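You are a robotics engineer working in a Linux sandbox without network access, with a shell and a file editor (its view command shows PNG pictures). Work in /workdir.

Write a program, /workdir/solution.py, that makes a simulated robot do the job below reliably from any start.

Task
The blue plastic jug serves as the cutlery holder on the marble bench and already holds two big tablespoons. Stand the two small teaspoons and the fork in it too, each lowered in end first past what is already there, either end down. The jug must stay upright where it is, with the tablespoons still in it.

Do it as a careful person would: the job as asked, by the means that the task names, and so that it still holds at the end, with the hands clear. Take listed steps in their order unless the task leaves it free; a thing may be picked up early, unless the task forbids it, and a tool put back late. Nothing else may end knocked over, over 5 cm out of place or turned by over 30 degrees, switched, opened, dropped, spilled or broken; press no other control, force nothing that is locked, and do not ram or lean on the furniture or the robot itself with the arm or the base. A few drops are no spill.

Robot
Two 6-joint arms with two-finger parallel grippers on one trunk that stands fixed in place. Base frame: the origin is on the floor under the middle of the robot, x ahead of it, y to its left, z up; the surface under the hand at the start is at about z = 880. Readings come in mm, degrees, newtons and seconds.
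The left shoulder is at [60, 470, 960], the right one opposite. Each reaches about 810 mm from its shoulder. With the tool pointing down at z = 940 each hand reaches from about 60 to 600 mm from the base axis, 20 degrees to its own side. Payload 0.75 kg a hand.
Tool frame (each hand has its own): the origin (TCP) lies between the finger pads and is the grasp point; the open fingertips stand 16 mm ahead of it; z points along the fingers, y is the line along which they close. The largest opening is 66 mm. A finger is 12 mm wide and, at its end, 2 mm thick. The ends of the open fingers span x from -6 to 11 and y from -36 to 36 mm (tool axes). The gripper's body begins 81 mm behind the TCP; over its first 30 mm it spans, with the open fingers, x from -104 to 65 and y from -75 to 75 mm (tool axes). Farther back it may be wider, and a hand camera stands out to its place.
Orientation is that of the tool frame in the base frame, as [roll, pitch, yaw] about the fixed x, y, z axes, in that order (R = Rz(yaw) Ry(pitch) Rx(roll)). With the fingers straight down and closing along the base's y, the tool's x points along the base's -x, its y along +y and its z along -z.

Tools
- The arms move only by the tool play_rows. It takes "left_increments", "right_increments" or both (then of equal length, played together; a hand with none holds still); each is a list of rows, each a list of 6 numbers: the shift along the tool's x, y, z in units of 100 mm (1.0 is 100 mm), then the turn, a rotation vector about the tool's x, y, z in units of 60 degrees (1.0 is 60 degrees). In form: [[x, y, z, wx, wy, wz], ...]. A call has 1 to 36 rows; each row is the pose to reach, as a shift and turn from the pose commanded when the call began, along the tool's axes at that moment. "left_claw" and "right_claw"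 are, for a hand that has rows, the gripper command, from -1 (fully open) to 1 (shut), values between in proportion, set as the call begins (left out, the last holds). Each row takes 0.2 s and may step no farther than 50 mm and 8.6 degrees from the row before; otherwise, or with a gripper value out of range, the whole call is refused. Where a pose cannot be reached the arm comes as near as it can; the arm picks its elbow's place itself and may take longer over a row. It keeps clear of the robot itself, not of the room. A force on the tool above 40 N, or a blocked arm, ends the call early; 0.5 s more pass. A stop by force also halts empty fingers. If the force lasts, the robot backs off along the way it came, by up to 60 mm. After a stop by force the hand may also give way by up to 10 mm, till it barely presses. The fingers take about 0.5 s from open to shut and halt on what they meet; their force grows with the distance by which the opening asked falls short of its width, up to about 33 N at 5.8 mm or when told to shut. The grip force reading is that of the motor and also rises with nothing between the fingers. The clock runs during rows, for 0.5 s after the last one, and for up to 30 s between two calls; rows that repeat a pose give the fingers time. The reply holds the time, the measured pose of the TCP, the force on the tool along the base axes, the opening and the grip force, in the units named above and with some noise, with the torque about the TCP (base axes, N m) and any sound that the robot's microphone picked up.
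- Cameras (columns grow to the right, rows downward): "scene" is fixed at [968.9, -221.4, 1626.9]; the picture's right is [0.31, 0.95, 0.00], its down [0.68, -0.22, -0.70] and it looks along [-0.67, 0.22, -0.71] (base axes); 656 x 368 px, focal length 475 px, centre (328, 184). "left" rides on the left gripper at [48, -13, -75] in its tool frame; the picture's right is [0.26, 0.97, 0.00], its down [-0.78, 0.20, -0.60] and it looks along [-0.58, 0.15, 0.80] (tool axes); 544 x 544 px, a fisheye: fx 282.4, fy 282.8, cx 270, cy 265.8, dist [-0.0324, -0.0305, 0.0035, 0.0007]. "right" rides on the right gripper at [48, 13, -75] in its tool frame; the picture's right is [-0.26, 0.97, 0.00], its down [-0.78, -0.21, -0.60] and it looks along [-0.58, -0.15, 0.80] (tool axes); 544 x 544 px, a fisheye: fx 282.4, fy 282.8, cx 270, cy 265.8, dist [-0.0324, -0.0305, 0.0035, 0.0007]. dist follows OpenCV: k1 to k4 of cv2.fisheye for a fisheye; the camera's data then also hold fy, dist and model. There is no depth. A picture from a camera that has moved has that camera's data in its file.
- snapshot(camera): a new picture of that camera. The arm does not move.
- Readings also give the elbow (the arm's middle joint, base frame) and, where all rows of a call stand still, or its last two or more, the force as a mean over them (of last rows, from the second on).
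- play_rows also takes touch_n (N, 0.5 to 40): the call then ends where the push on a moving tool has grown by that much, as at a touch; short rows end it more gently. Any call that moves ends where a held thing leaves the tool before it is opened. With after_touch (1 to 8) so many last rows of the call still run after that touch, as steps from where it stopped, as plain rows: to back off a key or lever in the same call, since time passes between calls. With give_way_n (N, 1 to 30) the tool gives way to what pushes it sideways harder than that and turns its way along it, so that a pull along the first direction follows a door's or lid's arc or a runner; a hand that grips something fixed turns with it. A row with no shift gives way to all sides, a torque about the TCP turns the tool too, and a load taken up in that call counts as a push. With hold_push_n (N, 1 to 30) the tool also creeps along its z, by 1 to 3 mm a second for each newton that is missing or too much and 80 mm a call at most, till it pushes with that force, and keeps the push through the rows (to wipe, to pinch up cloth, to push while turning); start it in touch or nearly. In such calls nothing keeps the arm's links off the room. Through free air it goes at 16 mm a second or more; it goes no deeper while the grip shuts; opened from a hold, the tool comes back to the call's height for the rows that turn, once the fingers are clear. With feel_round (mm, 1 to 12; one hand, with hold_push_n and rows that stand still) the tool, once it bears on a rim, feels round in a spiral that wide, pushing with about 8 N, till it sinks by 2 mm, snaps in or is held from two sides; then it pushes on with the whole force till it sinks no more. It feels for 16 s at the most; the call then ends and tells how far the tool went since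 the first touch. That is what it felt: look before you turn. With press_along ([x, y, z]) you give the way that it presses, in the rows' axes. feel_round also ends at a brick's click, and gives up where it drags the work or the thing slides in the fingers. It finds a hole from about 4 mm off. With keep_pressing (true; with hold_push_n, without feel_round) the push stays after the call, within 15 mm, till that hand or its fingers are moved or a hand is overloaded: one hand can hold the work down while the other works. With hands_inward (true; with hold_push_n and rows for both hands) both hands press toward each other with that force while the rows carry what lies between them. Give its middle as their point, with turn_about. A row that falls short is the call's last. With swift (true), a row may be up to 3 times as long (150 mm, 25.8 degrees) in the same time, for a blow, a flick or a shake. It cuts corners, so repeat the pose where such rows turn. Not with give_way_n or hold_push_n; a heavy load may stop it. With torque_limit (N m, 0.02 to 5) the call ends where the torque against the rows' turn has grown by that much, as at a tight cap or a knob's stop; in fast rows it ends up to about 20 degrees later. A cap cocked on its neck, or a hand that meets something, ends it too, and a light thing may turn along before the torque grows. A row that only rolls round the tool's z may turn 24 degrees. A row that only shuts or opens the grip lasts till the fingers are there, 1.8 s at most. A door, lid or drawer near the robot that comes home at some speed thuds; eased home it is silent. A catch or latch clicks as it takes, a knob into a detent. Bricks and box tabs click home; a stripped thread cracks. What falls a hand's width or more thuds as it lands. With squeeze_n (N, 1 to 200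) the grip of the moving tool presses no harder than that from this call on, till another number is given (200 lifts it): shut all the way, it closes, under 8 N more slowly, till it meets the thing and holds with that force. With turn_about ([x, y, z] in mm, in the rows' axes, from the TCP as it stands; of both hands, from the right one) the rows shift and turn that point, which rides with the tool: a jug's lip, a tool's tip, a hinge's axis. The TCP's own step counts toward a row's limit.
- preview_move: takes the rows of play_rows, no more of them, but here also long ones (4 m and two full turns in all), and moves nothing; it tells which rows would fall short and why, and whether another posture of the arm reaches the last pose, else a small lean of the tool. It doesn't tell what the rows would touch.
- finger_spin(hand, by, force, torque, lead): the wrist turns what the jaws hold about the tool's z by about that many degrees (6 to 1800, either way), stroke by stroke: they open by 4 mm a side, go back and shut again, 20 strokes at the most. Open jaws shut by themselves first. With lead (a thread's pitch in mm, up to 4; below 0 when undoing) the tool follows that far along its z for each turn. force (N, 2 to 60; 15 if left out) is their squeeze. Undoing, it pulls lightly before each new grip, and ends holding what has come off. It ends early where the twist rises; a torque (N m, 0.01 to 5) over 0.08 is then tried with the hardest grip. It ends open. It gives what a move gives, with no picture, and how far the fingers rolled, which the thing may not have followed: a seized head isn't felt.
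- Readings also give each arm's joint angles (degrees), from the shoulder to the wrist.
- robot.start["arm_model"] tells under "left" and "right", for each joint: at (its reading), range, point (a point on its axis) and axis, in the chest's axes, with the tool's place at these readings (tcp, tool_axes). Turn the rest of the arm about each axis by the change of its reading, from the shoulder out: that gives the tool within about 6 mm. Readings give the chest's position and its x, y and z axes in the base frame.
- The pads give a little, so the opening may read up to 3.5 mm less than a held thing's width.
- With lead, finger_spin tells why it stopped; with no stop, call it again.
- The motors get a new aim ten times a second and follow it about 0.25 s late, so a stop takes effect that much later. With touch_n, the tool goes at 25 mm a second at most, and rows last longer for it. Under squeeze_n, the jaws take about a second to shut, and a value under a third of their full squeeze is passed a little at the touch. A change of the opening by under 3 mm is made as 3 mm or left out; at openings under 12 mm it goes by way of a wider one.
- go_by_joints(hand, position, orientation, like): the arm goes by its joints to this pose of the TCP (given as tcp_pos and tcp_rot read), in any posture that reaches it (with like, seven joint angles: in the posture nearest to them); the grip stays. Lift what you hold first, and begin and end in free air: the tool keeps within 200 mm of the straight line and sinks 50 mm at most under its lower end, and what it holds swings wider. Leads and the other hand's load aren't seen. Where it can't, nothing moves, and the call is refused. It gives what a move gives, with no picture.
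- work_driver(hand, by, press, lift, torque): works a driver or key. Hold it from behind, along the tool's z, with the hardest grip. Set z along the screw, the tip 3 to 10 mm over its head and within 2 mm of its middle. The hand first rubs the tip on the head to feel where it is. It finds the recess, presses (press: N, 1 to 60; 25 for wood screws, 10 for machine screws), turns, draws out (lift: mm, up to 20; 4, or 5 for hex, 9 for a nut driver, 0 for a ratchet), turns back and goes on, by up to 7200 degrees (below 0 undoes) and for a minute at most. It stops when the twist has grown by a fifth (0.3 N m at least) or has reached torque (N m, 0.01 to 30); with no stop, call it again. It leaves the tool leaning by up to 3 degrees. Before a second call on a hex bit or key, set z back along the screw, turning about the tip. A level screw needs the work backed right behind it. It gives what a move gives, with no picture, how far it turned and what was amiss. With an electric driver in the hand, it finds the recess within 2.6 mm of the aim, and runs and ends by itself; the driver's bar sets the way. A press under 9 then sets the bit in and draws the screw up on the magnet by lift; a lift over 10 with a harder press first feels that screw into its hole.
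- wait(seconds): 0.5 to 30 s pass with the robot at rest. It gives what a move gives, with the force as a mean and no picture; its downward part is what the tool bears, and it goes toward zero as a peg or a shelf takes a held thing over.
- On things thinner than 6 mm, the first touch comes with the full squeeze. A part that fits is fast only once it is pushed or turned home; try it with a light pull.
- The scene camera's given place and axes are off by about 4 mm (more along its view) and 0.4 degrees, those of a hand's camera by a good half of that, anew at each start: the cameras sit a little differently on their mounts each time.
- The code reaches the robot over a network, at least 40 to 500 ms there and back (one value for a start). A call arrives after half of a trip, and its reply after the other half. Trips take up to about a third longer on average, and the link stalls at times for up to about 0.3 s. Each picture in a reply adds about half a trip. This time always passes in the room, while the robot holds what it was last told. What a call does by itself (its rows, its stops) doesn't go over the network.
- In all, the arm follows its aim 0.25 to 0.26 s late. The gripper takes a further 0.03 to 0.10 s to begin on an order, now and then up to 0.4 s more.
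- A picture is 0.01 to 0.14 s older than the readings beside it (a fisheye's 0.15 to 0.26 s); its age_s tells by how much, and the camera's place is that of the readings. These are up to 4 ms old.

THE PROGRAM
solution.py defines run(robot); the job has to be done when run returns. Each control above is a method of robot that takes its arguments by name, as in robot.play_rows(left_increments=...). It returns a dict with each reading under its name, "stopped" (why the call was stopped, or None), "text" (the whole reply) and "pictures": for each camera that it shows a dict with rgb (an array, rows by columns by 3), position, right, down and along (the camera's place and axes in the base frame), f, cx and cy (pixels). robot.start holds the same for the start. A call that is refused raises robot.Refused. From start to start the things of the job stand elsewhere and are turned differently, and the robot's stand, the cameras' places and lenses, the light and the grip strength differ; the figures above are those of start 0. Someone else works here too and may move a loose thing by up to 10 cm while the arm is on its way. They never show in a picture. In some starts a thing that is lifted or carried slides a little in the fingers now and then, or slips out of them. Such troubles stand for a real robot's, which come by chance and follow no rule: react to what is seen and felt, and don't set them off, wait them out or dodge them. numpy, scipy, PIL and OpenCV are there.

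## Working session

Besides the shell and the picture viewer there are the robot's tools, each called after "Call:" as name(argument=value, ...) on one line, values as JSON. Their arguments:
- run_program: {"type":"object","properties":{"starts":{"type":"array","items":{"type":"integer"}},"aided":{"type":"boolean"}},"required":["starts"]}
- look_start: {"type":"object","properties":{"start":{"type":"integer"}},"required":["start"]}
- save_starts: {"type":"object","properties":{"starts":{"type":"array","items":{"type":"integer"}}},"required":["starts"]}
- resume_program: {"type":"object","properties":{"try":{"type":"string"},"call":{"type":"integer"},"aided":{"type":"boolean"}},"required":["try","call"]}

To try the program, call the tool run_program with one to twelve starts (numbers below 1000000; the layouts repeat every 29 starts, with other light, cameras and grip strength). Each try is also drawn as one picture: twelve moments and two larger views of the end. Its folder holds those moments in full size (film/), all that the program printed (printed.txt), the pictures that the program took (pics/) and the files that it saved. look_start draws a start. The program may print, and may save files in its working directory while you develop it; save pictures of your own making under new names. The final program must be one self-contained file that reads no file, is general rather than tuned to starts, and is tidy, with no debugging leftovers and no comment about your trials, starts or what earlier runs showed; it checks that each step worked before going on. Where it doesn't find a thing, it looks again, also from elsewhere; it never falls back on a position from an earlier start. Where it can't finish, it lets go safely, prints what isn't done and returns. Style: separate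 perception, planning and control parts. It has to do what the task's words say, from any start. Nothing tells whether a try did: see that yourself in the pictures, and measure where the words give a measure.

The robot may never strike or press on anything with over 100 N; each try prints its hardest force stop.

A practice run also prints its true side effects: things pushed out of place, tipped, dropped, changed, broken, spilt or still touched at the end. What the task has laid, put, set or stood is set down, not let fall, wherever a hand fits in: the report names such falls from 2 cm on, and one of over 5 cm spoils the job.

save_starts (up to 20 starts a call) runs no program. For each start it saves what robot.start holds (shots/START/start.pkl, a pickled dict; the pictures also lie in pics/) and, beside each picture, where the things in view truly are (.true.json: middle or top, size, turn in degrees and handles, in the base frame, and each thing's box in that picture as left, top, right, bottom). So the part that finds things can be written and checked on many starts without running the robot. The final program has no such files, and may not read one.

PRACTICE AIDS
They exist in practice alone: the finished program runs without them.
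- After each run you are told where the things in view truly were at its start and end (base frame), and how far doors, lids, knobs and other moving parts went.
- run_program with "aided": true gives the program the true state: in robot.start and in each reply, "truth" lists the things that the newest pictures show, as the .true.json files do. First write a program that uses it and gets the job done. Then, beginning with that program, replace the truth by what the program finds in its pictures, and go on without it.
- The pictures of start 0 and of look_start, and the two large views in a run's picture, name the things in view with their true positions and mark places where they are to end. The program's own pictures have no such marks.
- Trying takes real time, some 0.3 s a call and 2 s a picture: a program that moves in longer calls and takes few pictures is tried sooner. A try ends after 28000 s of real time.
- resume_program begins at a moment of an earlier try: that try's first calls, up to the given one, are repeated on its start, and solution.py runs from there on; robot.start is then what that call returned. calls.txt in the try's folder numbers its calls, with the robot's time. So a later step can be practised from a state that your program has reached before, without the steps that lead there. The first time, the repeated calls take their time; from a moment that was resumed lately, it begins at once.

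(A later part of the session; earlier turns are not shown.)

View /workdir/dev/m.png

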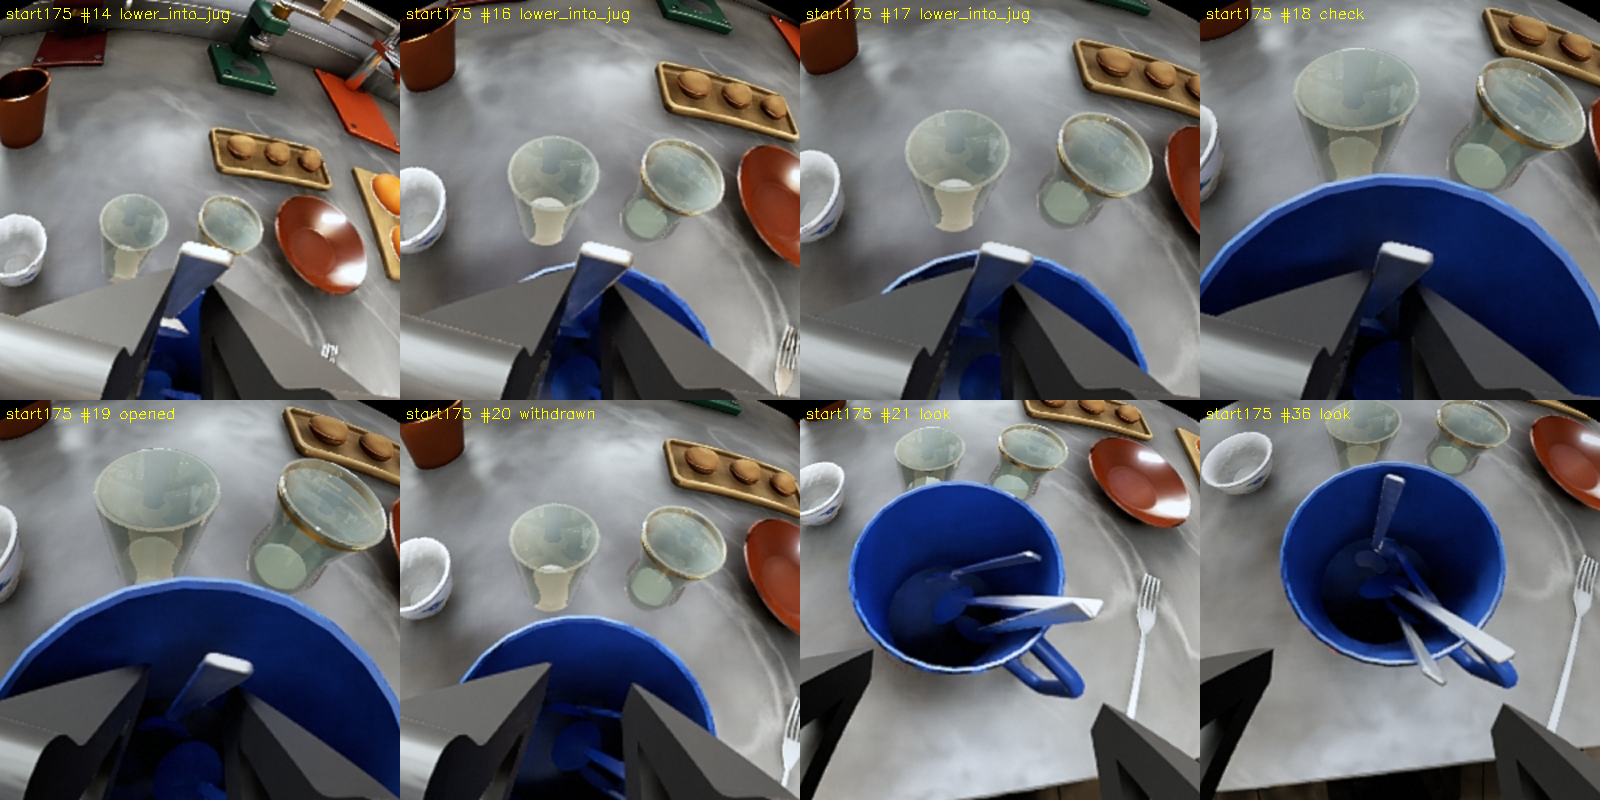

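```bash
cd /workdir; ls; wc -l src/*.py; cat src/a_head.py src/d_room.py
```

```text
dev
pics
runs
shots
solution.py
src
start0
  169 src/a_head.py
  261 src/b_see.py
  157 src/c_see2.py
  165 src/d_room.py
  179 src/f_arm.py
  116 src/g_route.py
  260 src/h_grasp.py
  193 src/m_control.py
  303 src/p_job.py
 1803 total
"""Stand two teaspoons and a fork in the blue jug that holds the tablespoons.

A piece is pinched by the edges of its handle with the tool leaning along it, so that it sticks out
ahead of the fingers.  It can then be hung end first and lowered to the jug's floor on the side
that is free.  A piece that cannot be taken that way where it lies is first laid down afresh.

Units are mm and degrees, in the base frame unless said otherwise.
"""
from collections import Counter
from dataclasses import dataclass, replace
from functools import lru_cache, partial
from itertools import product

import cv2
import numpy as np
from scipy.ndimage import distance_transform_edt, map_coordinates, maximum_filter1d, white_tophat
from scipy.optimize import least_squares
from scipy.spatial.transform import Rotation

UP = np.array([0.0, 0.0, 1.0])
BENCH_Z = 880.0
WORK_AREA = ((170.0, -620.0), (760.0, 640.0))
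REACHED_AREA = ((190.0, -520.0), (700.0, 600.0))

JUG_HEIGHT = 130.0
JUG_RIM_RADIUS = 58.0
JUG_BASE_RADIUS = 47.0
JUG_WALL = 3.0
JUG_FLOOR = 4.0
JUG_HANDLE_REACH = 107.0
JUG_HANDLE = np.array([(64, 116), (73, 116), (82, 115), (91, 113), (99, 108), (100, 95), (100, 82), (100, 69),
                       (100, 56), (98, 43), (88, 38), (77, 36), (66, 34)], float)
TABLESPOON_LENGTH = 178.0
CLUTTER_HEIGHT = 90.0

# A finger's cross sections: z, its two ends along x, and its two faces, counted outward from the pad.
FINGER = np.array([(16, -3, 11, 0, 2.5), (-38, -24, 22, 7, 24), (-45, -27, 28, 9, 30), (-55, -31, 30, 9, 33),
                   (-81, -24, 24, 9, 33)], float)


# ----------------------------------------------------------------------------------------------
# Geometry
# ----------------------------------------------------------------------------------------------

def rotation(axis, angle):
    """Rotation matrices about one coordinate axis, for an angle or an array of them."""
    angle = np.radians(angle)
    a, b = (axis + 1) % 3, (axis + 2) % 3
    matrix = np.zeros(np.shape(angle) + (3, 3))
    matrix[..., axis, axis] = 1.0
    matrix[..., a, a] = matrix[..., b, b] = np.cos(angle)
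    matrix[..., b, a], matrix[..., a, b] = np.sin(angle), -np.sin(angle)
    return matrix


rot_x, rot_y, rot_z = (partial(rotation, axis) for axis in range(3))


def transposed(matrix):
    return np.swapaxes(matrix, -1, -2)


def combinations(*values):
    """Every combination of the given values, as one flat array for each."""
    return [part.ravel().astype(float) for part in np.meshgrid(*values, indexing="ij")]


def turn(vector):
    """Rotation matrix of a rotation vector."""
    return Rotation.from_rotvec(vector, degrees=True).as_matrix()


def turn_vector(matrix):
    return Rotation.from_matrix(matrix).as_rotvec(degrees=True)


def toward(heading):
    """Level unit vectors along the given headings."""
    angle = np.radians(heading)
    return np.stack([np.cos(angle), np.sin(angle), np.zeros_like(angle)], -1)


def heading_of(vector):
    return np.degrees(np.arctan2(vector[..., 1], vector[..., 0]))


def wrap(angle):
    return (angle + 180.0) % 360.0 - 180.0


def level_distance(a, b):
    return np.linalg.norm(np.asarray(a)[..., :2] - np.asarray(b)[..., :2], axis=-1)


@dataclass(frozen=True)
class Pose:
    """Position and axes of the tool; both may be stacks of many."""
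    position: np.ndarray
    axes: np.ndarray

    def __getitem__(self, index):
        return Pose(self.position[index], self.axes[index])

    @staticmethod
    def putting(tool_point, at, axes):
        """The pose with these axes that has a point of the tool at a given place."""
        return Pose(at - axes @ np.asarray(tool_point, float), axes)

    def place(self, tool_points):
        return self.position[..., None, :] + tool_points @ transposed(self.axes)

    def shifted(self, by):
        return Pose(self.position + by, self.axes)

    def untwisted(self, twist):
        """The pose to command so that a tool with this twist truly has this one."""
        return Pose(self.position, turn(twist).T @ self.axes)


def leaning_tool(heading, lean):
    """Tool axes with the fingers leaning from straight down toward a heading, camera behind them."""
    return rot_z(heading) @ rot_y(180.0 - np.asarray(lean))


def finger_corners(z, opening, side, pad=0.0):
    """The four corners of one finger's cross section, grown by pad, at places along the tool's z."""
    low, high, inner, outer = (np.interp(-z, -FINGER[:, 0], bound) for bound in FINGER[:, 1:].T)
    return np.stack([np.c_[x, side * (opening / 2 + out), z]
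                     for x in (low - pad, high + pad) for out in (inner - pad, outer + pad)], 1)


@dataclass(frozen=True, eq=False)
class Shape:
    """Outline of a thing: points, their outward normals and the part that each belongs to."""
    name: str
    length: float
    solid_length: float
    points: np.ndarray
    normals: np.ndarray
    parts: np.ndarray


def cutlery_shape(name, solid_length, handle, head, notches=()):
    """Outline of a flat piece from its half width along its length, handle end first.

    Its parts are the two sides of the handle, those of the head, and the handle's end.  That end and
    the notches between tines get more points than their share: they tell how far along a place is.
    """
    x, half = np.array(handle + head, float).T
    arc = np.r_[0, np.cumsum(np.hypot(np.diff(x), np.diff(half)))]
    at = np.r_[np.arange(0.25, arc[1] - 1.0, 0.5), np.arange(arc[1] + 1.5, arc[-1], 2.5)]
    side, ahead = (np.c_[np.interp(s, arc, x), np.interp(s, arc, half)] for s in (at, at + 0.1))
    normal = np.r_[(ahead - side)[:, ::-1] * [-1, 1], np.tile([1.0, 0.0], (len(notches), 1))]
    normal /= np.linalg.norm(normal, axis=1, keepdims=True)
    part = np.r_[np.select([at < arc[1], side[:, 0] > handle[-1][0]], [4, 2], 0), np.full(len(notches), 2)]
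    points, normals = (np.c_[np.r_[values, values * [1, -1]], np.zeros(2 * len(values))]
                       for values in (np.vstack([side, *notches]), normal))
    return Shape(name, x[-1] - x[0], solid_length, points, normals, np.r_[part, np.minimum(part + 1, 4)])


TEASPOON = cutlery_shape("teaspoon", 124.0, [(-65, 0), (-65, 5.5), (26, 2.7)],
                         [(45.2 - 19.8 * np.cos(a), 14 * np.sin(a)) for a in np.linspace(0.4, np.pi, 14)])
FORK = cutlery_shape("fork", 192.0, [(-96, 0), (-96, 5.7), (30, 3)], [(45, 11), (75, 11), (96, 9.3)],
                     [(58.3, y) for y in (0.1, 0.4, 0.7, 5.6, 5.9, 6.2, 6.4, 6.7, 7.0)])
TEASPOON_BOWL = np.concatenate([toward(np.arange(0, 360, 18)) * [19.5 * size, 14 * size, 0]
                                + [105, 0, 6 * size ** 2 - 3.5] for size in (1.0, 0.75, 0.4)])
PIECE_Z = 4.0
RIM_NORMALS = toward(np.arange(0.0, 360.0, 3.0))
JUG_RIM = Shape("rim", 2 * JUG_RIM_RADIUS, 0.0, JUG_RIM_RADIUS * RIM_NORMALS, RIM_NORMALS, np.zeros(120, int))


def crowding(shape, apart):
    """What it costs to lean a piece toward a side that is this far from another's; spoon bowls need room."""
    costs = {"teaspoon": (12.0, 9.0, 4.0, 0.5, 0.0), "fork": (8.0, 1.7, 0.9, 0.3, 0.0)}[shape.name]
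    return np.interp(np.abs(wrap(apart)), (0, 40, 50, 60, 75), costs)


class Jug:
    """The jug as an obstacle.  Until it has been looked into, every sector counts as taken."""

    FIELD_LOW, FIELD_SHAPE, FIELD_CELL = np.array([-171.0, -171.0, 0.0]), (115, 115, 92), 3.0

    def __init__(self, foot):
        self.foot, self.added, self.taken_sides = foot, [], []
        self.occupied = np.ones(len(SECTORS), bool)
        self.set_sectors(self.occupied, self.occupied)

    @property
    def rim(self):
        return self.foot + JUG_HEIGHT * UP

    def set_sectors(self, stems, handle):
        """A stem stands for a tablespoon, steep or slanting; where no handle showed, the stems hide it."""
        self.stems, self.handle = stems, handle
        outline = np.concatenate([np.linspace(a, b, 5) for a, b in zip(JUG_HANDLE, JUG_HANDLE[1:])])
        points = [sector_points(*(outline + [out, 0]).T)[handle if handle.any() else stems] + UP * up
                  for out in (-3, 4) for up in (-3, 4)]
        for foot_radius, across in product(np.arange(-12.0, 30.0, 6.0), np.arange(-18.0, 19.0, 3.0)):
            run = np.array([JUG_RIM_RADIUS - 5 - foot_radius, JUG_HEIGHT])
            along = np.arange(0, TABLESPOON_LENGTH, 3.0)
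            along = along[(across == 0) | (np.hypot((along - 30) / 30, across / 19) < 1)]
            line = [foot_radius, JUG_FLOOR] + np.outer(along, run / np.linalg.norm(run))
            points.append((sector_points(*line.T) + across * toward(SECTORS + 90)[:, None])[stems])
        points = np.concatenate([part.reshape(-1, 3) for part in points + self.added])
        free = np.ones(self.FIELD_SHAPE, bool)
        free[tuple(np.round((points - self.FIELD_LOW) / self.FIELD_CELL).astype(int).T)] = False
        self.field = (distance_transform_edt(free) * self.FIELD_CELL - 2.0).astype(np.float32)

    def note_sectors(self, stems, handle):
        """Take in what a look has shown; once pieces have been added, only stems near the known ones count."""
        if self.added:
            stems, handle = stems & maximum_filter1d(self.stems, 25, mode="wrap"), self.handle
        if stems.any():
            self.set_sectors(stems, handle)

    def add(self, points):
        """Count in a piece that now stands in the jug, given by points over its foot."""
        self.added.append(points)
        self.taken_sides.append(heading_of(points[points[:, 2].argmax()]))
        self.set_sectors(self.stems, self.handle)

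    def replace_last(self, points):
        del self.added[-1], self.taken_sides[-1]
        self.add(points)

    def side_costs(self, shape, sides, radii):
        """What it costs to lean a piece toward these sides, for the nearness of those that are taken.

        The tablespoons' bowls lie near the middle, so a foot at a smaller radius counts as nearer to them.
        """
        to_stems = np.abs(wrap(SECTORS[self.stems] - sides[:, None])).min(axis=1) + 3 * (radii - 22)
        return (8 * shortfall(to_stems, 85, 35) + 25 * shortfall(to_stems, 57, 35)
                + sum(crowding(shape, sides - taken) for taken in self.taken_sides))

    def wall_distance(self, points):
        radius, height = level_distance(points, self.foot), points[..., 2] - self.foot[2]
        wall_height = np.clip(height, 0, JUG_HEIGHT)
        wall_radius = np.interp(wall_height, [0, JUG_HEIGHT], [JUG_BASE_RADIUS, JUG_RIM_RADIUS]) - JUG_WALL / 2
        return np.hypot(radius - wall_radius, height - wall_height) - JUG_WALL / 2

    def cutlery_distance(self, points):
        """Distance to what stands in the jug, and to its handle."""
        index = np.moveaxis((points - self.foot - self.FIELD_LOW) / self.FIELD_CELL, -1, 0)
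        return map_coordinates(self.field, index, order=1, cval=1000.0)

    def distance(self, points):
        return np.minimum(self.wall_distance(points), self.cutlery_distance(points))


class Room:
    """What is known of the bench: where it is bare, the jug, and the pieces that lie about."""

    def __init__(self):
        self.grid = Grid(*WORK_AREA, 3.0, BENCH_Z)
        self.votes = np.zeros(self.grid.points.shape[:2])
        self.jug, self.pieces = None, []
        self.front_edge = WORK_AREA[0][0]
        self.to_clutter = np.full(self.votes.shape, 1000.0)

    def take_in(self, view):
        """Let one more view vote on where the bench is bare; where the jug's blue hides it, it has no say."""
        pixels = view.project(self.grid.points)
        hidden = view.sample(cv2.dilate((blueness(view) > 0.6).astype(np.uint8), disc(4)), pixels) > 0
        seen, bare = view.shows(pixels) & ~hidden, bare_bench(view, self.grid)
        first_view = not self.votes.any()
        self.votes += np.where(bare, 1.0, -1.0) * seen * (1.0 if view.on_hand else 0.6)
        if view.on_hand or first_view:
            self._find_front_edge(view, seen, bare)
        self.update_clutter()

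    def _find_front_edge(self, view, seen, bare):
        first, columns = bare.argmax(axis=0), np.arange(bare.shape[1])
        edge = self.grid.points[first, columns]
        valid = (first > 5) & seen[first - 5, columns] & ((self.votes > 0).argmax(axis=0) > first - 25)
        if view.on_hand:
            valid &= np.abs(edge[:, 1] - view.position[1]) < 200
        if valid.sum() > 30:
            self.front_edge = np.median(edge[valid, 0])

    def note_jug(self, foot):
        if foot is not None and self.jug is None:
            self.jug = Jug(foot)
        elif foot is not None:
            self.jug.foot = foot

    def note_pieces(self, seen, around, within=100.0):
        """Replace the pieces known near a place, and earlier sightings of the same ones, by those seen now."""
        self.pieces = seen + [old for old in self.pieces if level_distance(old.centre, around) > within
                              and all(np.median(new.distance(old.spine())) > 30 for new in seen)]
        self.update_clutter()

    def may_hold(self, piece):
        """Whether a piece could lie there: on the bench, mostly on bare marble, and not under the jug."""
        spine = piece.spine()
        return (self.to_front_edge(piece.centre) > -20 and np.median(self.grid.read(self.to_clutter, spine)) > -25
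                and (self.jug is None or piece.distance(self.jug.foot) > JUG_BASE_RADIUS - 10))

    def sweep(self):
        """Places from which the whole bench within reach is seen, row by row."""
        (_, right), (far, left) = REACHED_AREA
        rows = np.arange(self.front_edge + 90, far - 40, 160)
        sides = np.linspace(left - 80, right + 80, 7)
        return [np.array([x, y, BENCH_Z]) for row, x in enumerate(rows) for y in sides[::(-1) ** row]]

    def update_clutter(self):
        points = self.grid.points
        known = (self.votes > 0) | (self.to_front_edge(points) < 30)
        for piece in self.pieces:
            known |= piece.distance(points) < 35
        if self.jug is not None:
            known |= level_distance(points, self.jug.foot) < JUG_HANDLE_REACH
        self.to_clutter = (distance_transform_edt(known) - distance_transform_edt(~known)) * self.grid.cell

    def to_front_edge(self, points):
        return points[..., 0] - self.front_edge

    def clutter_distance(self, points):
        out, over = self.grid.read(self.to_clutter, points), points[..., 2] - BENCH_Z - CLUTTER_HEIGHT
        return np.hypot(np.maximum(out, 0), np.maximum(over, 0)) + np.minimum(np.maximum(out, over), 0)

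    def things_distance(self, points):
        distance = self.clutter_distance(points)
        return distance if self.jug is None else np.minimum(distance, self.jug.distance(points))

    def distance(self, points):
        return np.minimum(self.things_distance(points), points[..., 2] - BENCH_Z)

    def pieces_distance(self, points, besides):
        over = np.maximum(points[..., 2] - BENCH_Z - 2 * PIECE_Z, 0)
        distance = np.full(over.shape, 1000.0)
        for piece in self.pieces:
            if piece is not besides:
                distance = np.minimum(distance, np.hypot(np.maximum(piece.distance(points) - 12, 0), over))
        return distance
```

```bash
cd /workdir; cat src/h_grasp.py
```

```text
def plan_bench_look(body, room, start, target, slant=0.0):
    """A look down on a place of the bench, from about `slant` to one side, that the jug does not hide."""
    side, out, height = combinations(np.arange(0, 360, 45), (60, 120, 170), (235, 280))
    eyes = target + np.r_[[235 * UP, 280 * UP], toward(side) * out[:, None] + np.outer(height, UP)]
    costs = ((level_distance(eyes, target) - slant) / 120) ** 2 + (eyes[:, 2] - BENCH_Z - 235) / 150
    if room.jug is not None:
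        rays = target + np.linspace(0.1, 0.8, 15)[:, None, None] * (eyes - target)
        costs += 3 * shortfall(room.jug.distance(rays).min(axis=0), 50, -5)
    return plan_look(body, room, start, target, eyes, costs, (8.0, 18.0))


def plan_jug_look(body, room, start, sideways_cost, travel_cost=1 / 150):
    """A look into the jug; the cost given is that of a camera 70 mm off its axis."""
    side, out, height = combinations(np.arange(0, 360, 30), (15, 45, 75, 110, 150), (180, 210, 240, 275))
    eyes = room.jug.rim + toward(side) * out[:, None] + np.outer(height, UP)
    costs = sideways_cost * (out / 70) ** 2 + (height - 180) / 250
    return plan_look(body, room, start, room.jug.rim, eyes, costs, (5.0,), travel_cost)


@dataclass(frozen=True)
class Grasp:
    """A pinch by the edges, so far from the handle's end, with the tool leaning along the piece.

    To spare the arm some reach the tool may come rolled about the piece.  Little of that is left at
    the bench, where the higher finger would pass over the thin handle.
    """
    shape: Shape
    from_end: float
    lean: float
    spin: float = 0.0
    roll: float = 0.0

    def pose(self, centre, heading, height=0.0, back=0.0):
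        """The tool's pose for a piece that lies there, with the fingertips on the bench or so far up and back."""
        tip = np.array([4.0 + np.clip(0.4 * self.lean, -7, 7), 0.0, 16.0])
        roll = self.roll * np.interp(height, [0, LOOK_HEIGHTS[0]], [0.25, 1])
        frame = rot_z(heading) @ rot_x(roll) @ rot_z(self.spin)
        at = centre + (self.from_end - self.shape.length / 2) * toward(heading) - PIECE_Z * UP
        return Pose.putting(tip, at + frame @ [-back, 0.0, height], frame @ leaning_tool(0.0, self.lean))

    def look_pose(self, centre, heading, height):
        """A pose on the way there, set back so that the camera sees the piece's near end too."""
        tail = self.shape.length - self.from_end if self.spin else self.from_end
        camera = leaning_tool(0.0, self.lean) @ CAMERA_FROM_TIP
        back = tail + 15 + camera[0] + (height + camera[2]) * np.tan(np.radians(self.lean - 15))
        return self.pose(centre, heading, height, max(back, 0.0))

    def hold(self):
        pose = self.pose(np.array([self.shape.length / 2, 0.0, 0.0]), 0.0)
        return Hold(self, -pose.position @ pose.axes, pose.axes.T)


def end_grasps(shape):
    """Grasps on the wide part of the handle that leave the head sticking out ahead of the fingers."""
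    return [Grasp(shape, END_GRIPS[shape.name], lean) for lean in (48.0, 43.0, 37.0)]


def middle_grasps(shape):
    """Grasps for moving a piece about on the bench, each with a cost for being askew."""
    options = product((0.38, 0.5), (0, 15, -15, 30, -30, 42), (0, 180), (0, 16, -16, 30, -30))
    return [((lean / 35) ** 2 + (roll / 13) ** 2, Grasp(shape, share * shape.length, lean, spin, roll))
            for share, lean, spin, roll in options]


def grasp_costs(body, room, grasp, centres, headings, besides):
    """For pieces lying at the given places: the cost of reach, and a function for that of clearance."""
    pose = grasp.pose(centres, headings)
    way = [pose.shifted(-10 * UP), pose.shifted(45 * UP),
           *(grasp.look_pose(centres, headings, height) for height in LOOK_HEIGHTS[::-1])]
    joints = np.stack([body.kinematics.solve(stop) for stop in way], 1)
    costs = (shortfall(body.kinematics.slack(joints).min(axis=1), 16, 4) + stretch_cost(joints).max(axis=1)
             + shortfall(room.to_front_edge(pose.position), 30, 8)
             + forbid(~(largest_step(joints) < 45)))
    empty = replace(body, opening=GRASP_OPENING, hold=None)

    def clearance_costs(batch):
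        low = body.kinematics.solve(pose[batch])
        stops = np.concatenate([low[:, None], joints[batch, 1:]], 1)
        return (3 * shortfall(empty.clearance(stops, room.jug.distance).min(axis=1), 30, 5)
                + 4 * shortfall(empty.clearance(stops, room.clutter_distance).min(axis=1), 25, -20)
                + 2 * shortfall(empty.clearance(low, partial(room.pieces_distance, besides=besides)), 15, 0))

    return costs, clearance_costs


def grasp_cost(body, room, grasp, piece):
    best = cheapest(*grasp_costs(body, room, grasp, piece.centre[None], np.array([piece.heading]), piece))
    return best[0] if best else np.inf


def free_spots(room, shape, besides):
    """Centres, headings and costs of places where a piece could be laid down."""
    x, y, headings = combinations(*(np.arange(low, high, 30) for low, high in zip(*WORK_AREA)),
                                  np.arange(0, 360, 15))
    centres = np.c_[x, y, np.full(len(x), BENCH_Z + PIECE_Z)]
    spines = centres[:, None] + np.linspace(-0.5, 0.5, 5)[:, None] * shape.length * toward(headings)[:, None]
    gaps = np.min([room.things_distance(spines), room.pieces_distance(spines, besides),
                   room.to_front_edge(spines)], axis=(0, 2))
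    costs = shortfall(gaps, 70, 35) + forbid(room.grid.read(room.votes, spines).min(axis=1) < 0.3)
    if room.jug is not None:
        costs += forbid(level_distance(centres, room.jug.foot) < JUG_HANDLE_REACH)
    free = np.isfinite(costs)
    return centres[free], headings[free], costs[free]


def plan_spot(room, piece, laying, taking, spent):
    """Cost and place of the best free spot near a piece, for the (body, grasp) pairs that lay and take it.

    It must differ from the spent spots, and should stay in reach if the piece lands a little farther off.
    """
    centres, headings, costs = free_spots(room, piece.shape, piece)
    if not len(costs):
        return None
    costs = costs + level_distance(centres, piece.centre) / 300 + np.abs(wrap(headings - piece.heading)) / 360
    for spot in spent:
        costs += forbid((level_distance(centres, spot.centre) < 40) & (np.abs(wrap(headings - spot.heading)) < 20))
    parts = [grasp_costs(body, room, grasp, centres, headings, piece) for body, grasp in (laying, taking)]
    body, grasp = taking
    farther = centres + 20 * toward(heading_of(centres - body.kinematics.shoulder))
    costs += np.minimum(grasp_costs(body, room, grasp, farther, headings, piece)[0], 4.0)
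    best = cheapest(costs + 2 * sum(reach for reach, _ in parts),
                    lambda batch: sum(check(batch) for _, check in parts))
    return best and (best[0], Piece(piece.shape, centres[best[1]], headings[best[1]]))


def way_out(pose):
    """The two poses by which open fingers leave a piece that stands in the jug."""
    back = pose.shifted(-25 * pose.axes[..., 2])
    return back, back.shifted(50 * UP)


@dataclass
class Placing:
    """How a held piece goes into the jug; the fields may be stacks.

    Its foot comes down to a place over the jug's foot, on a slope at the last.  The tool ends with the
    given axes; higher up it is swung from them, which spares the arm some reach.
    """
    foot: np.ndarray
    slope: np.ndarray
    axes: np.ndarray
    swing: np.ndarray
    side: float
    cost: float

    def __getitem__(self, index):
        return Placing(*(field[index] for field in vars(self).values()))

    def pose(self, hold, jug_foot, above):
        above = np.asarray(above, float)[..., None]
        foot = jug_foot + self.foot + above * UP + np.minimum(above, DRIFT_HEIGHT) * self.slope
        swing = np.interp(above, [50, ENTRY_HEIGHT], [0, 1]) * self.swing
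        return Pose.putting(hold.foot, foot, turn(swing) @ self.axes)

    def joints(self, body, rim, above, twist=np.zeros(3)):
        """Joints for these heights, making up for as much of the tool's twist as the arm can."""
        pose = self.pose(body.hold, rim - JUG_HEIGHT * UP, above)
        ways = [body.kinematics.solve(pose.untwisted(share * twist)) for share in (1.0, 0.5, 0.0)]
        return max(ways, key=lambda joints: min(body.kinematics.slack(joints).min(), 0.0))

    def resting(self, shape, side):
        """Points along the piece once its top has tipped against the wall on that side."""
        rise = min(shape.solid_length, JUG_HEIGHT)
        run = (JUG_RIM_RADIUS - 5) * toward(side) - self.foot * [1, 1, 0] + rise * UP
        along = np.linspace(0, shape.solid_length, 60)[:, None] * run / np.linalg.norm(run)
        return np.concatenate([self.foot + along[:count] + across * toward(side + 90)
                               for across, count in ((0, 60), (-9, 16), (9, 16))])


def placing_options(kinematics, jug, hold):
    """Placings that the arm can reach, each with the swing that suits it best, and their costs so far."""
    stances = np.array(STANCES[hold.shape.name])
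    side, stance, spin = combinations(np.arange(0, 360, 10), range(len(stances)), (-40, -25, -12, 0, 12, 25, 40))
    radius, drift, lean, short, costs = stances[stance.astype(int)].T
    outward = toward(side)
    axes = turn(toward(side + 90) * lean[:, None]) @ rot_z(side + spin + 180) @ rot_y(90) @ hold.axes.T
    costs = costs + (spin / 45) ** 2 + jug.side_costs(hold.shape, side, radius + drift / 2)
    options = Placing(outward * radius[:, None] + np.outer(JUG_FLOOR + short, UP),
                      outward * drift[:, None] / DRIFT_HEIGHT, axes, np.zeros_like(outward), side, costs)
    options = options[np.isfinite(costs)]
    options = options[kinematics.slack(kinematics.solve(options.pose(hold, jug.foot, 0))) > 0]
    back, around = combinations((0, 16, 30), (-30, 0, 30))
    swings = np.outer(back, toward(heading_of(jug.foot - kinematics.shoulder) - 90)) + np.outer(around, UP)
    costs = []
    for swing in swings:
        swung = replace(options, swing=swing)
        joints = np.stack([kinematics.solve(swung.pose(hold, jug.foot, above)) for above in CHECKED_HEIGHTS], 1)
        costs.append(shortfall(kinematics.slack(joints).min(axis=1), 14, 3) + forbid(~(largest_step(joints) < 35))
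                     + stretch_cost(joints).max(axis=1) + np.sum((swing / [40, 40, 60]) ** 2))
    no_way_out = kinematics.slack(kinematics.solve(way_out(options.pose(hold, jug.foot, 0))[1])) < 0
    return replace(options, swing=swings[np.argmin(costs, axis=0)], cost=options.cost + np.min(costs, 0) + no_way_out)


def plan_placing(body, room, hold):
    """The best way to lower the piece, leaning so that its top will tip to a free wall; None if there is none."""
    jug, options = room.jug, placing_options(body.kinematics, room.jug, hold)
    empty, piece = replace(body, opening=RELEASE_OPENING, hold=None), hold.balls()

    def clearance_costs(batch):
        poses = [options[batch].pose(hold, jug.foot, above) for above in CHECKED_HEIGHTS[:-1]]
        joints = np.stack([body.kinematics.solve(pose) for pose in (*poses, way_out(poses[0])[0])], 1)
        hand, radii = empty.balls(joints)
        load = np.stack([pose.place(piece[:, :3]) for pose in poses], 1)
        total = 4 * shortfall(empty.clearance(joints[:, 0], room.clutter_distance), 20, -20)
        for distance, margins in ((jug.wall_distance, WALL_MARGINS), (jug.cutlery_distance, CUTLERY_MARGINS)):
            gaps = (distance(hand) - radii).min(axis=1)
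            parts = gaps[:, :FINGERTIP_BALLS], gaps[:, FINGERTIP_BALLS:], distance(load).min(axis=1) - piece[:, 3]
            for part, (weight, wanted, needed) in zip(parts, margins):
                gap = part.min(axis=1)
                total += weight * shortfall(np.maximum(gap, needed), wanted, needed)
                total += 80 * shortfall(gap, needed, needed - MODEL_ALLOWANCE)
        return total

    costs = full_costs(options.cost, clearance_costs)
    found = np.isfinite(costs)
    if not found.any():
        return None
    options = replace(options, cost=costs)[found]
    leaving_room = 0.0
    if hold.shape is TEASPOON and not jug.added:
        leaving_room = np.min(options.cost + 1.5 * crowding(TEASPOON, options.side - options.side[:, None]), axis=1)
    return options[np.argmin(options.cost + leaving_room)]


@dataclass
class Move:
    """What to do next with a piece: take it this way, and lay it on a spot or, with none, put it in the jug."""
    cost: float
    hand: str
    grasp: Grasp
    spot: Piece = None


def approach(hand, grasp):
    """What grasps have in common if they see a piece from much the same side."""
    return hand, grasp.from_end, grasp.spin


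def plan_move(bodies, room, piece, spent, failures):
    """The best move for a piece, or None, given the spots tried for it and a count of failed approaches."""

    def taking_cost(hand, grasp):
        return grasp_cost(bodies[hand], room, grasp, piece) + 2.0 * failures[approach(hand, grasp)] ** 2

    restaging_cost = 3.0 * (1 + len(spent))
    placings = {(hand, grasp): plan_placing(body, room, grasp.hold())
                for hand, body in bodies.items() for grasp in end_grasps(piece.shape)}
    placings = {key: placing.cost for key, placing in placings.items() if placing}
    moves = [Move(cost + taking_cost(*key), *key) for key, cost in placings.items()]
    if placings and min(move.cost for move in moves) > min(placings.values()) + restaging_cost:
        finals = {approach(*key): key for key in sorted(placings, key=placings.get, reverse=True)}
        for hand, body in bodies.items():
            takes = [(cost + taking_cost(hand, grasp), grasp) for cost, grasp in middle_grasps(piece.shape)]
            takes = [take for take in sorted(takes, key=lambda take: take[0])[:5] if np.isfinite(take[0])]
            for (cost, grasp), final in product(takes, finals.values()):
                if spot := plan_spot(room, piece, (body, grasp), (bodies[final[0]], final[1]), [piece, *spent]):
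                    moves.append(Move(cost + spot[0] + placings[final] + restaging_cost, hand, grasp, spot[1]))
    return min((move for move in moves if np.isfinite(move.cost)), key=lambda move: move.cost, default=None)
```

```bash
cd /workdir; cat src/p_job.py
```

```text
# ----------------------------------------------------------------------------------------------
# The job
# ----------------------------------------------------------------------------------------------

class Job:
    MAX_MOVES = 24

    def __init__(self, robot):
        self.robot = robot
        self.arms = {hand: Arm(robot, hand) for hand in ("left", "right")}
        self.room = Room()
        self.missing = Counter({TEASPOON: 2, FORK: 1})
        self.searched_out = set()
        self.hints, self.glimpses, self.misses = [], [], []
        self.parked = set()
        self.taken_from = None
        self.spent_spots = []
        self.failures = Counter()

    # Looking

    def park(self, *hands):
        for hand in set(hands or self.arms) - self.parked:
            arm = self.arms[hand]
            arm.go(arm.rest_joints, self.room)
            self.parked.add(hand)

    def use(self, hand):
        """The arm to work with, once the other one is out of its way."""
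        self.park(*(set(self.arms) - {hand}))
        self.parked.discard(hand)
        return self.arms[hand]

    def look(self, plan):
        """A view from whichever arm has the better plan for it, or None if neither has one."""
        plans = [(found[0] + 0.5 * (hand in self.parked), hand, found[1]) for hand, arm in self.arms.items()
                 if (found := plan(replace(arm.body, opening=FULL_OPENING), self.room, arm.joints))]
        if not plans:
            return None
        _, hand, joints = min(plans, key=lambda found: found[0])
        arm = self.use(hand)
        arm.go(joints, self.room)
        if arm.body.opening < FULL_OPENING:
            arm.grip(FULL_OPENING)
        view = arm.look()
        self.room.take_in(view)
        return view

    def look_at_scene(self):
        """Find the jug, the bare bench and likely pieces with the fixed camera."""
        self.park()
        view = View(self.robot.snapshot(camera="scene")["pictures"]["scene"])
        self.room.note_jug(find_jug(view))
        self.room.take_in(view)
        self.hints = find_pieces(view, *REACHED_AREA, self.room.may_hold)

    def look_into_jug(self):
        """Find the rim, and the sectors that the handle and the cutlery take up."""
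        for sideways_cost in (1.0, 0.1):
            jug = self.room.jug
            view = jug and self.look(partial(plan_jug_look, sideways_cost=sideways_cost))
            rim = view and fit_rim(view, jug.rim, 120)
            if rim:
                self.room.note_jug(np.r_[rim.centre[:2], BENCH_Z])
                jug.note_sectors(stem_sectors(view, rim), handle_sectors(view, rim))
                jug.occupied = occupied_sectors(view, rim)
                if not jug.stems.all():
                    return
            self.look_at_scene()
            for target in self.room.sweep():
                if self.room.jug is None and (view := self.look(partial(plan_bench_look, target=target))):
                    self.room.note_jug(find_jug(view))
        raise Setback("the jug's rim and the tablespoons in it were not found")

    def trust(self, piece):
        """A sighting's score, less something for each time that nothing could be taken there."""
        return piece.score - 0.05 * sum(level_distance(piece.centre, missed) < 30 for missed in self.misses)

    def best(self, shape, sightings, least):
        """The three most trusted sightings of a shape, if they are above some level."""
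        fitting = [piece for piece in sightings if piece.shape is shape and self.trust(piece) > least]
        return sorted(fitting, key=self.trust, reverse=True)[:3]

    def look_for(self, shape, target, slants=LOOK_SLANTS):
        """Look for a shape round a place, from above and then from the side, where the glare falls elsewhere."""
        for slant in slants:
            view = self.look(partial(plan_bench_look, target=target, slant=slant))
            seen = [] if view is None else find_pieces(view, target - 210, target + 210, self.room.may_hold)
            self.glimpses += seen
            sure = [piece for piece in seen if self.trust(piece) > SURE_SCORE]
            self.room.note_pieces(sure, target)
            if sure := [piece for piece in sure if piece.shape is shape]:
                return min(sure, key=lambda piece: level_distance(piece.centre, target))
        return None

    def look_round(self, shape, places, slants=LOOK_SLANTS):
        """The first piece of this shape that shows round these places, seen from close by; else None."""
        for index, target in enumerate(places):
            if any(level_distance(target, earlier) < 40 for earlier in places[:index]):
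                continue
            piece = self.look_for(shape, target, slants)
            if piece and level_distance(piece.centre, target) > 110:
                piece = self.look_for(shape, piece.centre)
            if piece:
                return piece
        return None

    def follow_hints(self, shape, least):
        """Look for a shape where it was last seen from close by, and where the fixed camera suggests."""
        known = [piece for piece in self.room.pieces if piece.shape is shape]
        return self.look_round(shape, [piece.centre for piece in known + self.best(shape, self.hints, least)])

    def search(self, shape):
        """Look for a shape all over the bench, from above and from the side; at last, make do with a glimpse."""
        self.look_at_scene()
        self.glimpses = []
        piece = self.follow_hints(shape, 0.35)
        for slant in LOOK_SLANTS:
            piece = piece or self.look_round(shape, self.room.sweep(), [slant])
            piece = piece or self.look_round(shape, [it.centre for it in self.best(shape, self.glimpses, LIKELY_SCORE)])
        return piece or next(iter(self.best(shape, self.glimpses, LIKELY_SCORE)), None)

    def next_piece(self):
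        """The piece to work on, teaspoons first; None once a last look finds the bench clear of them."""
        for shape in self.missing:
            if self.missing[shape] > 0 and shape not in self.searched_out:
                if piece := self.follow_hints(shape, 0.35) or self.search(shape):
                    return piece
                self.searched_out.add(shape)
        self.look_at_scene()
        return next(filter(None, (self.follow_hints(shape, 0.4) for shape in self.missing)), None)

    # Handling

    def take(self, arm, piece, grasp):
        """Come down on the piece, correcting by the hand's camera, pinch it and lift it."""
        arm.grip(GRASP_OPENING, rows=1)
        above = grasp.look_pose(piece.centre, piece.heading, LOOK_HEIGHTS[0])
        arm.go(arm.kinematics.solve(above), self.room)
        score, fit = track_piece(arm.look(), piece, above.axes[:, 1])
        if score < 0.4 or level_distance(fit.centre, piece.centre) > 45:
            raise Setback(f"the {piece.shape.name} is not where it was")
        arm.slide(grasp.look_pose(fit.centre, fit.heading, LOOK_HEIGHTS[1]).untwisted(fit.twist), 16.0)
        score, fit = track_piece(arm.look(), fit.piece, above.axes[:, 1], fit)
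        if score < 0.3 or np.abs(fit.twist).max() > 11:
            raise Setback(f"the {piece.shape.name} was lost from view")
        pose = grasp.pose(fit.centre, fit.heading).untwisted(fit.twist)
        arm.come_down(pose)
        arm.touch_down(pose)
        if grasp.roll:
            arm.grip(ROLLED_OPENING)
            arm.touch_down(pose)
        self.room.note_pieces([], piece.centre, within=1.0)
        self.taken_from = fit.piece
        arm.pinch(grasp.hold())
        if not arm.holds():
            arm.let_go(GRASP_OPENING)
        arm.slide(pose.shifted(45 * UP), 8.0, free=False)
        arm.check_hold()

    def lay_down(self, arm, spot):
        """Set what the arm holds down on the bench and leave it."""
        pose = arm.body.hold.grasp.pose(spot.centre, spot.heading)
        arm.go(arm.kinematics.solve(pose.shifted(45 * UP)), self.room)
        arm.come_down(pose)
        arm.touch_down(pose)
        arm.let_go()
        self.room.note_pieces([spot], spot.centre, within=1.0)
        arm.slide(pose.shifted(60 * UP), free=False)

    def choose_placing(self, arm):
        placing = plan_placing(arm.body, self.room, arm.body.hold)
        if placing is None:
            raise Setback(f"there is no way into the jug for the {arm.body.hold.shape.name}")
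        return placing

    def sight_rim(self, arm, entry):
        """The rim as the carrying hand sees it on its way to an entry posture."""
        for sideways_cost, travel_cost in ((0.1, 1 / 15), (1.0, 1 / 100)):
            if look := plan_jug_look(arm.body, self.room, entry, sideways_cost, travel_cost):
                arm.go(look[1], self.room)
                view, expected = arm.look(), self.room.jug.rim
                if rim := fit_rim(view, expected, 30) or fit_rim(view, expected, 130):
                    if level_distance(rim.centre, expected) < 30:
                        return rim
                    self.room.note_jug(np.r_[rim.centre[:2], BENCH_Z])
                    break
        raise Setback("the jug is not where it was")

    def carry_to_jug(self, arm):
        """Hang what the arm holds over the jug; returns its way in and the rim as this hand sees it."""
        body, placing = arm.body, self.choose_placing(arm)
        rim = self.sight_rim(arm, placing.joints(body, self.room.jug.rim, ENTRY_HEIGHT))
        arm.go(placing.joints(body, rim.centre, ENTRY_HEIGHT), self.room)
        arm.check_hold()
        if pivot := find_pivot(arm.look(), arm.pose, body.hold):
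            body.hold = body.hold.pivoted(pivot)
            placing = self.choose_placing(arm)
            arm.go(placing.joints(body, rim.centre, ENTRY_HEIGHT), self.room)
        return placing, rim.piece

    def lower_into_jug(self, arm, placing, rim):
        """Lower what the arm holds to the jug's floor, steering by the rim."""
        fit = OutlineFit(rim, DESCENT_SPREAD)
        for start, stop in zip(DESCENT_STOPS, DESCENT_STOPS[1:]):
            view = arm.look()
            fit.add(view, blue_excess(view), (24.0, 12.0, 6.0, 3.0, 2.0))
            heights = np.r_[np.linspace(start, stop, int((start - stop) / 8) + 2)[1:], 0.0]
            way = placing.joints(arm.body, fit.centre, heights, fit.twist)
            arm.follow(way[:-1])
            arm.check_hold()
        give = 10.0 - (placing.foot[2] - JUG_FLOOR)
        arm.touch_down(arm.kinematics.pose(way[-1]), give, push=2.0, up=UP + placing.slope)
        arm.lean_over(placing.side)
        arm.check_hold()

    def stand_in_jug(self, arm):
        """Stand what the arm holds in the jug, and see that it leans on the wall there."""
        jug, shape = self.room.jug, arm.body.hold.shape
        placing, rim = self.carry_to_jug(arm)
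        self.lower_into_jug(arm, placing, rim)
        arm.let_go()
        self.missing[shape] -= 1
        before = jug.occupied
        jug.add(placing.resting(shape, placing.side))
        arm.withdraw()
        self.look_into_jug()
        side = new_side(before, jug.occupied, placing.side)
        if side is None:
            print(f"A {shape.name} was let go in the jug but does not show; looking for it round the jug.")
            self.look_for(shape, jug.foot)
            return
        if abs(wrap(side - placing.side)) > 15:
            jug.replace_last(placing.resting(shape, side))
        print(f"A {shape.name} stands in the jug.")

    def empty_hands(self):
        """Lay what may still be held on a free spot near where it was taken from."""
        for hand, arm in self.arms.items():
            if arm.body.hold is not None:
                holder = arm.body, arm.body.hold.grasp
                spot = plan_spot(self.room, self.taken_from, holder, holder, [])
                self.lay_down(self.use(hand), spot[1] if spot else self.taken_from)

    def work_on(self, piece):
        """Make the next move with a piece; its place and the approach count as failed until they have worked."""
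        self.misses.append(piece.centre)
        bodies = {hand: arm.body for hand, arm in self.arms.items()}
        move = plan_move(bodies, self.room, piece, self.spent_spots, self.failures)
        if move is None:
            raise Setback(f"the {piece.shape.name} cannot be taken where it lies")
        arm = self.use(move.hand)
        self.failures[approach(move.hand, move.grasp)] += 1
        self.take(arm, piece, move.grasp)
        self.misses = [missed for missed in self.misses if level_distance(missed, piece.centre) > 30]
        self.hints = [hint for hint in self.hints if level_distance(hint.centre, piece.centre) > 40]
        if move.spot is None:
            self.stand_in_jug(arm)
            self.spent_spots, self.failures = [], Counter()
        else:
            self.lay_down(arm, move.spot)
            self.spent_spots.append(move.spot)
            self.failures[approach(move.hand, move.grasp)] -= 1

    def work(self):
        self.room.note_jug(find_jug(View(self.robot.start["pictures"]["scene"])))
        for arm in self.arms.values():
            arm.rear_up()
        troubled = True
        for _ in range(self.MAX_MOVES):
            try:
                if troubled:
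                    self.empty_hands()
                    self.look_at_scene()
                    self.look_into_jug()
                    troubled = False
                piece = self.next_piece()
                if piece is None:
                    break
                self.work_on(piece)
            except Setback as setback:
                print(f"Setback: {setback}.")
                troubled = True

    def finish(self):
        """Leave the hands empty and clear, and say what is not done."""
        for step in (self.empty_hands, self.park):
            try:
                step()
            except Setback as setback:
                print(f"Setback: {setback}.")
        undone = [f"{count} {shape.name}" for shape, count in self.missing.items() if count > 0]
        print("Not seen to stand in the jug: " + " and ".join(undone) + "." if undone else "All three are in the jug.")


def run(robot):
    job = Job(robot)
    try:
        job.work()
    finally:
        job.finish()
```

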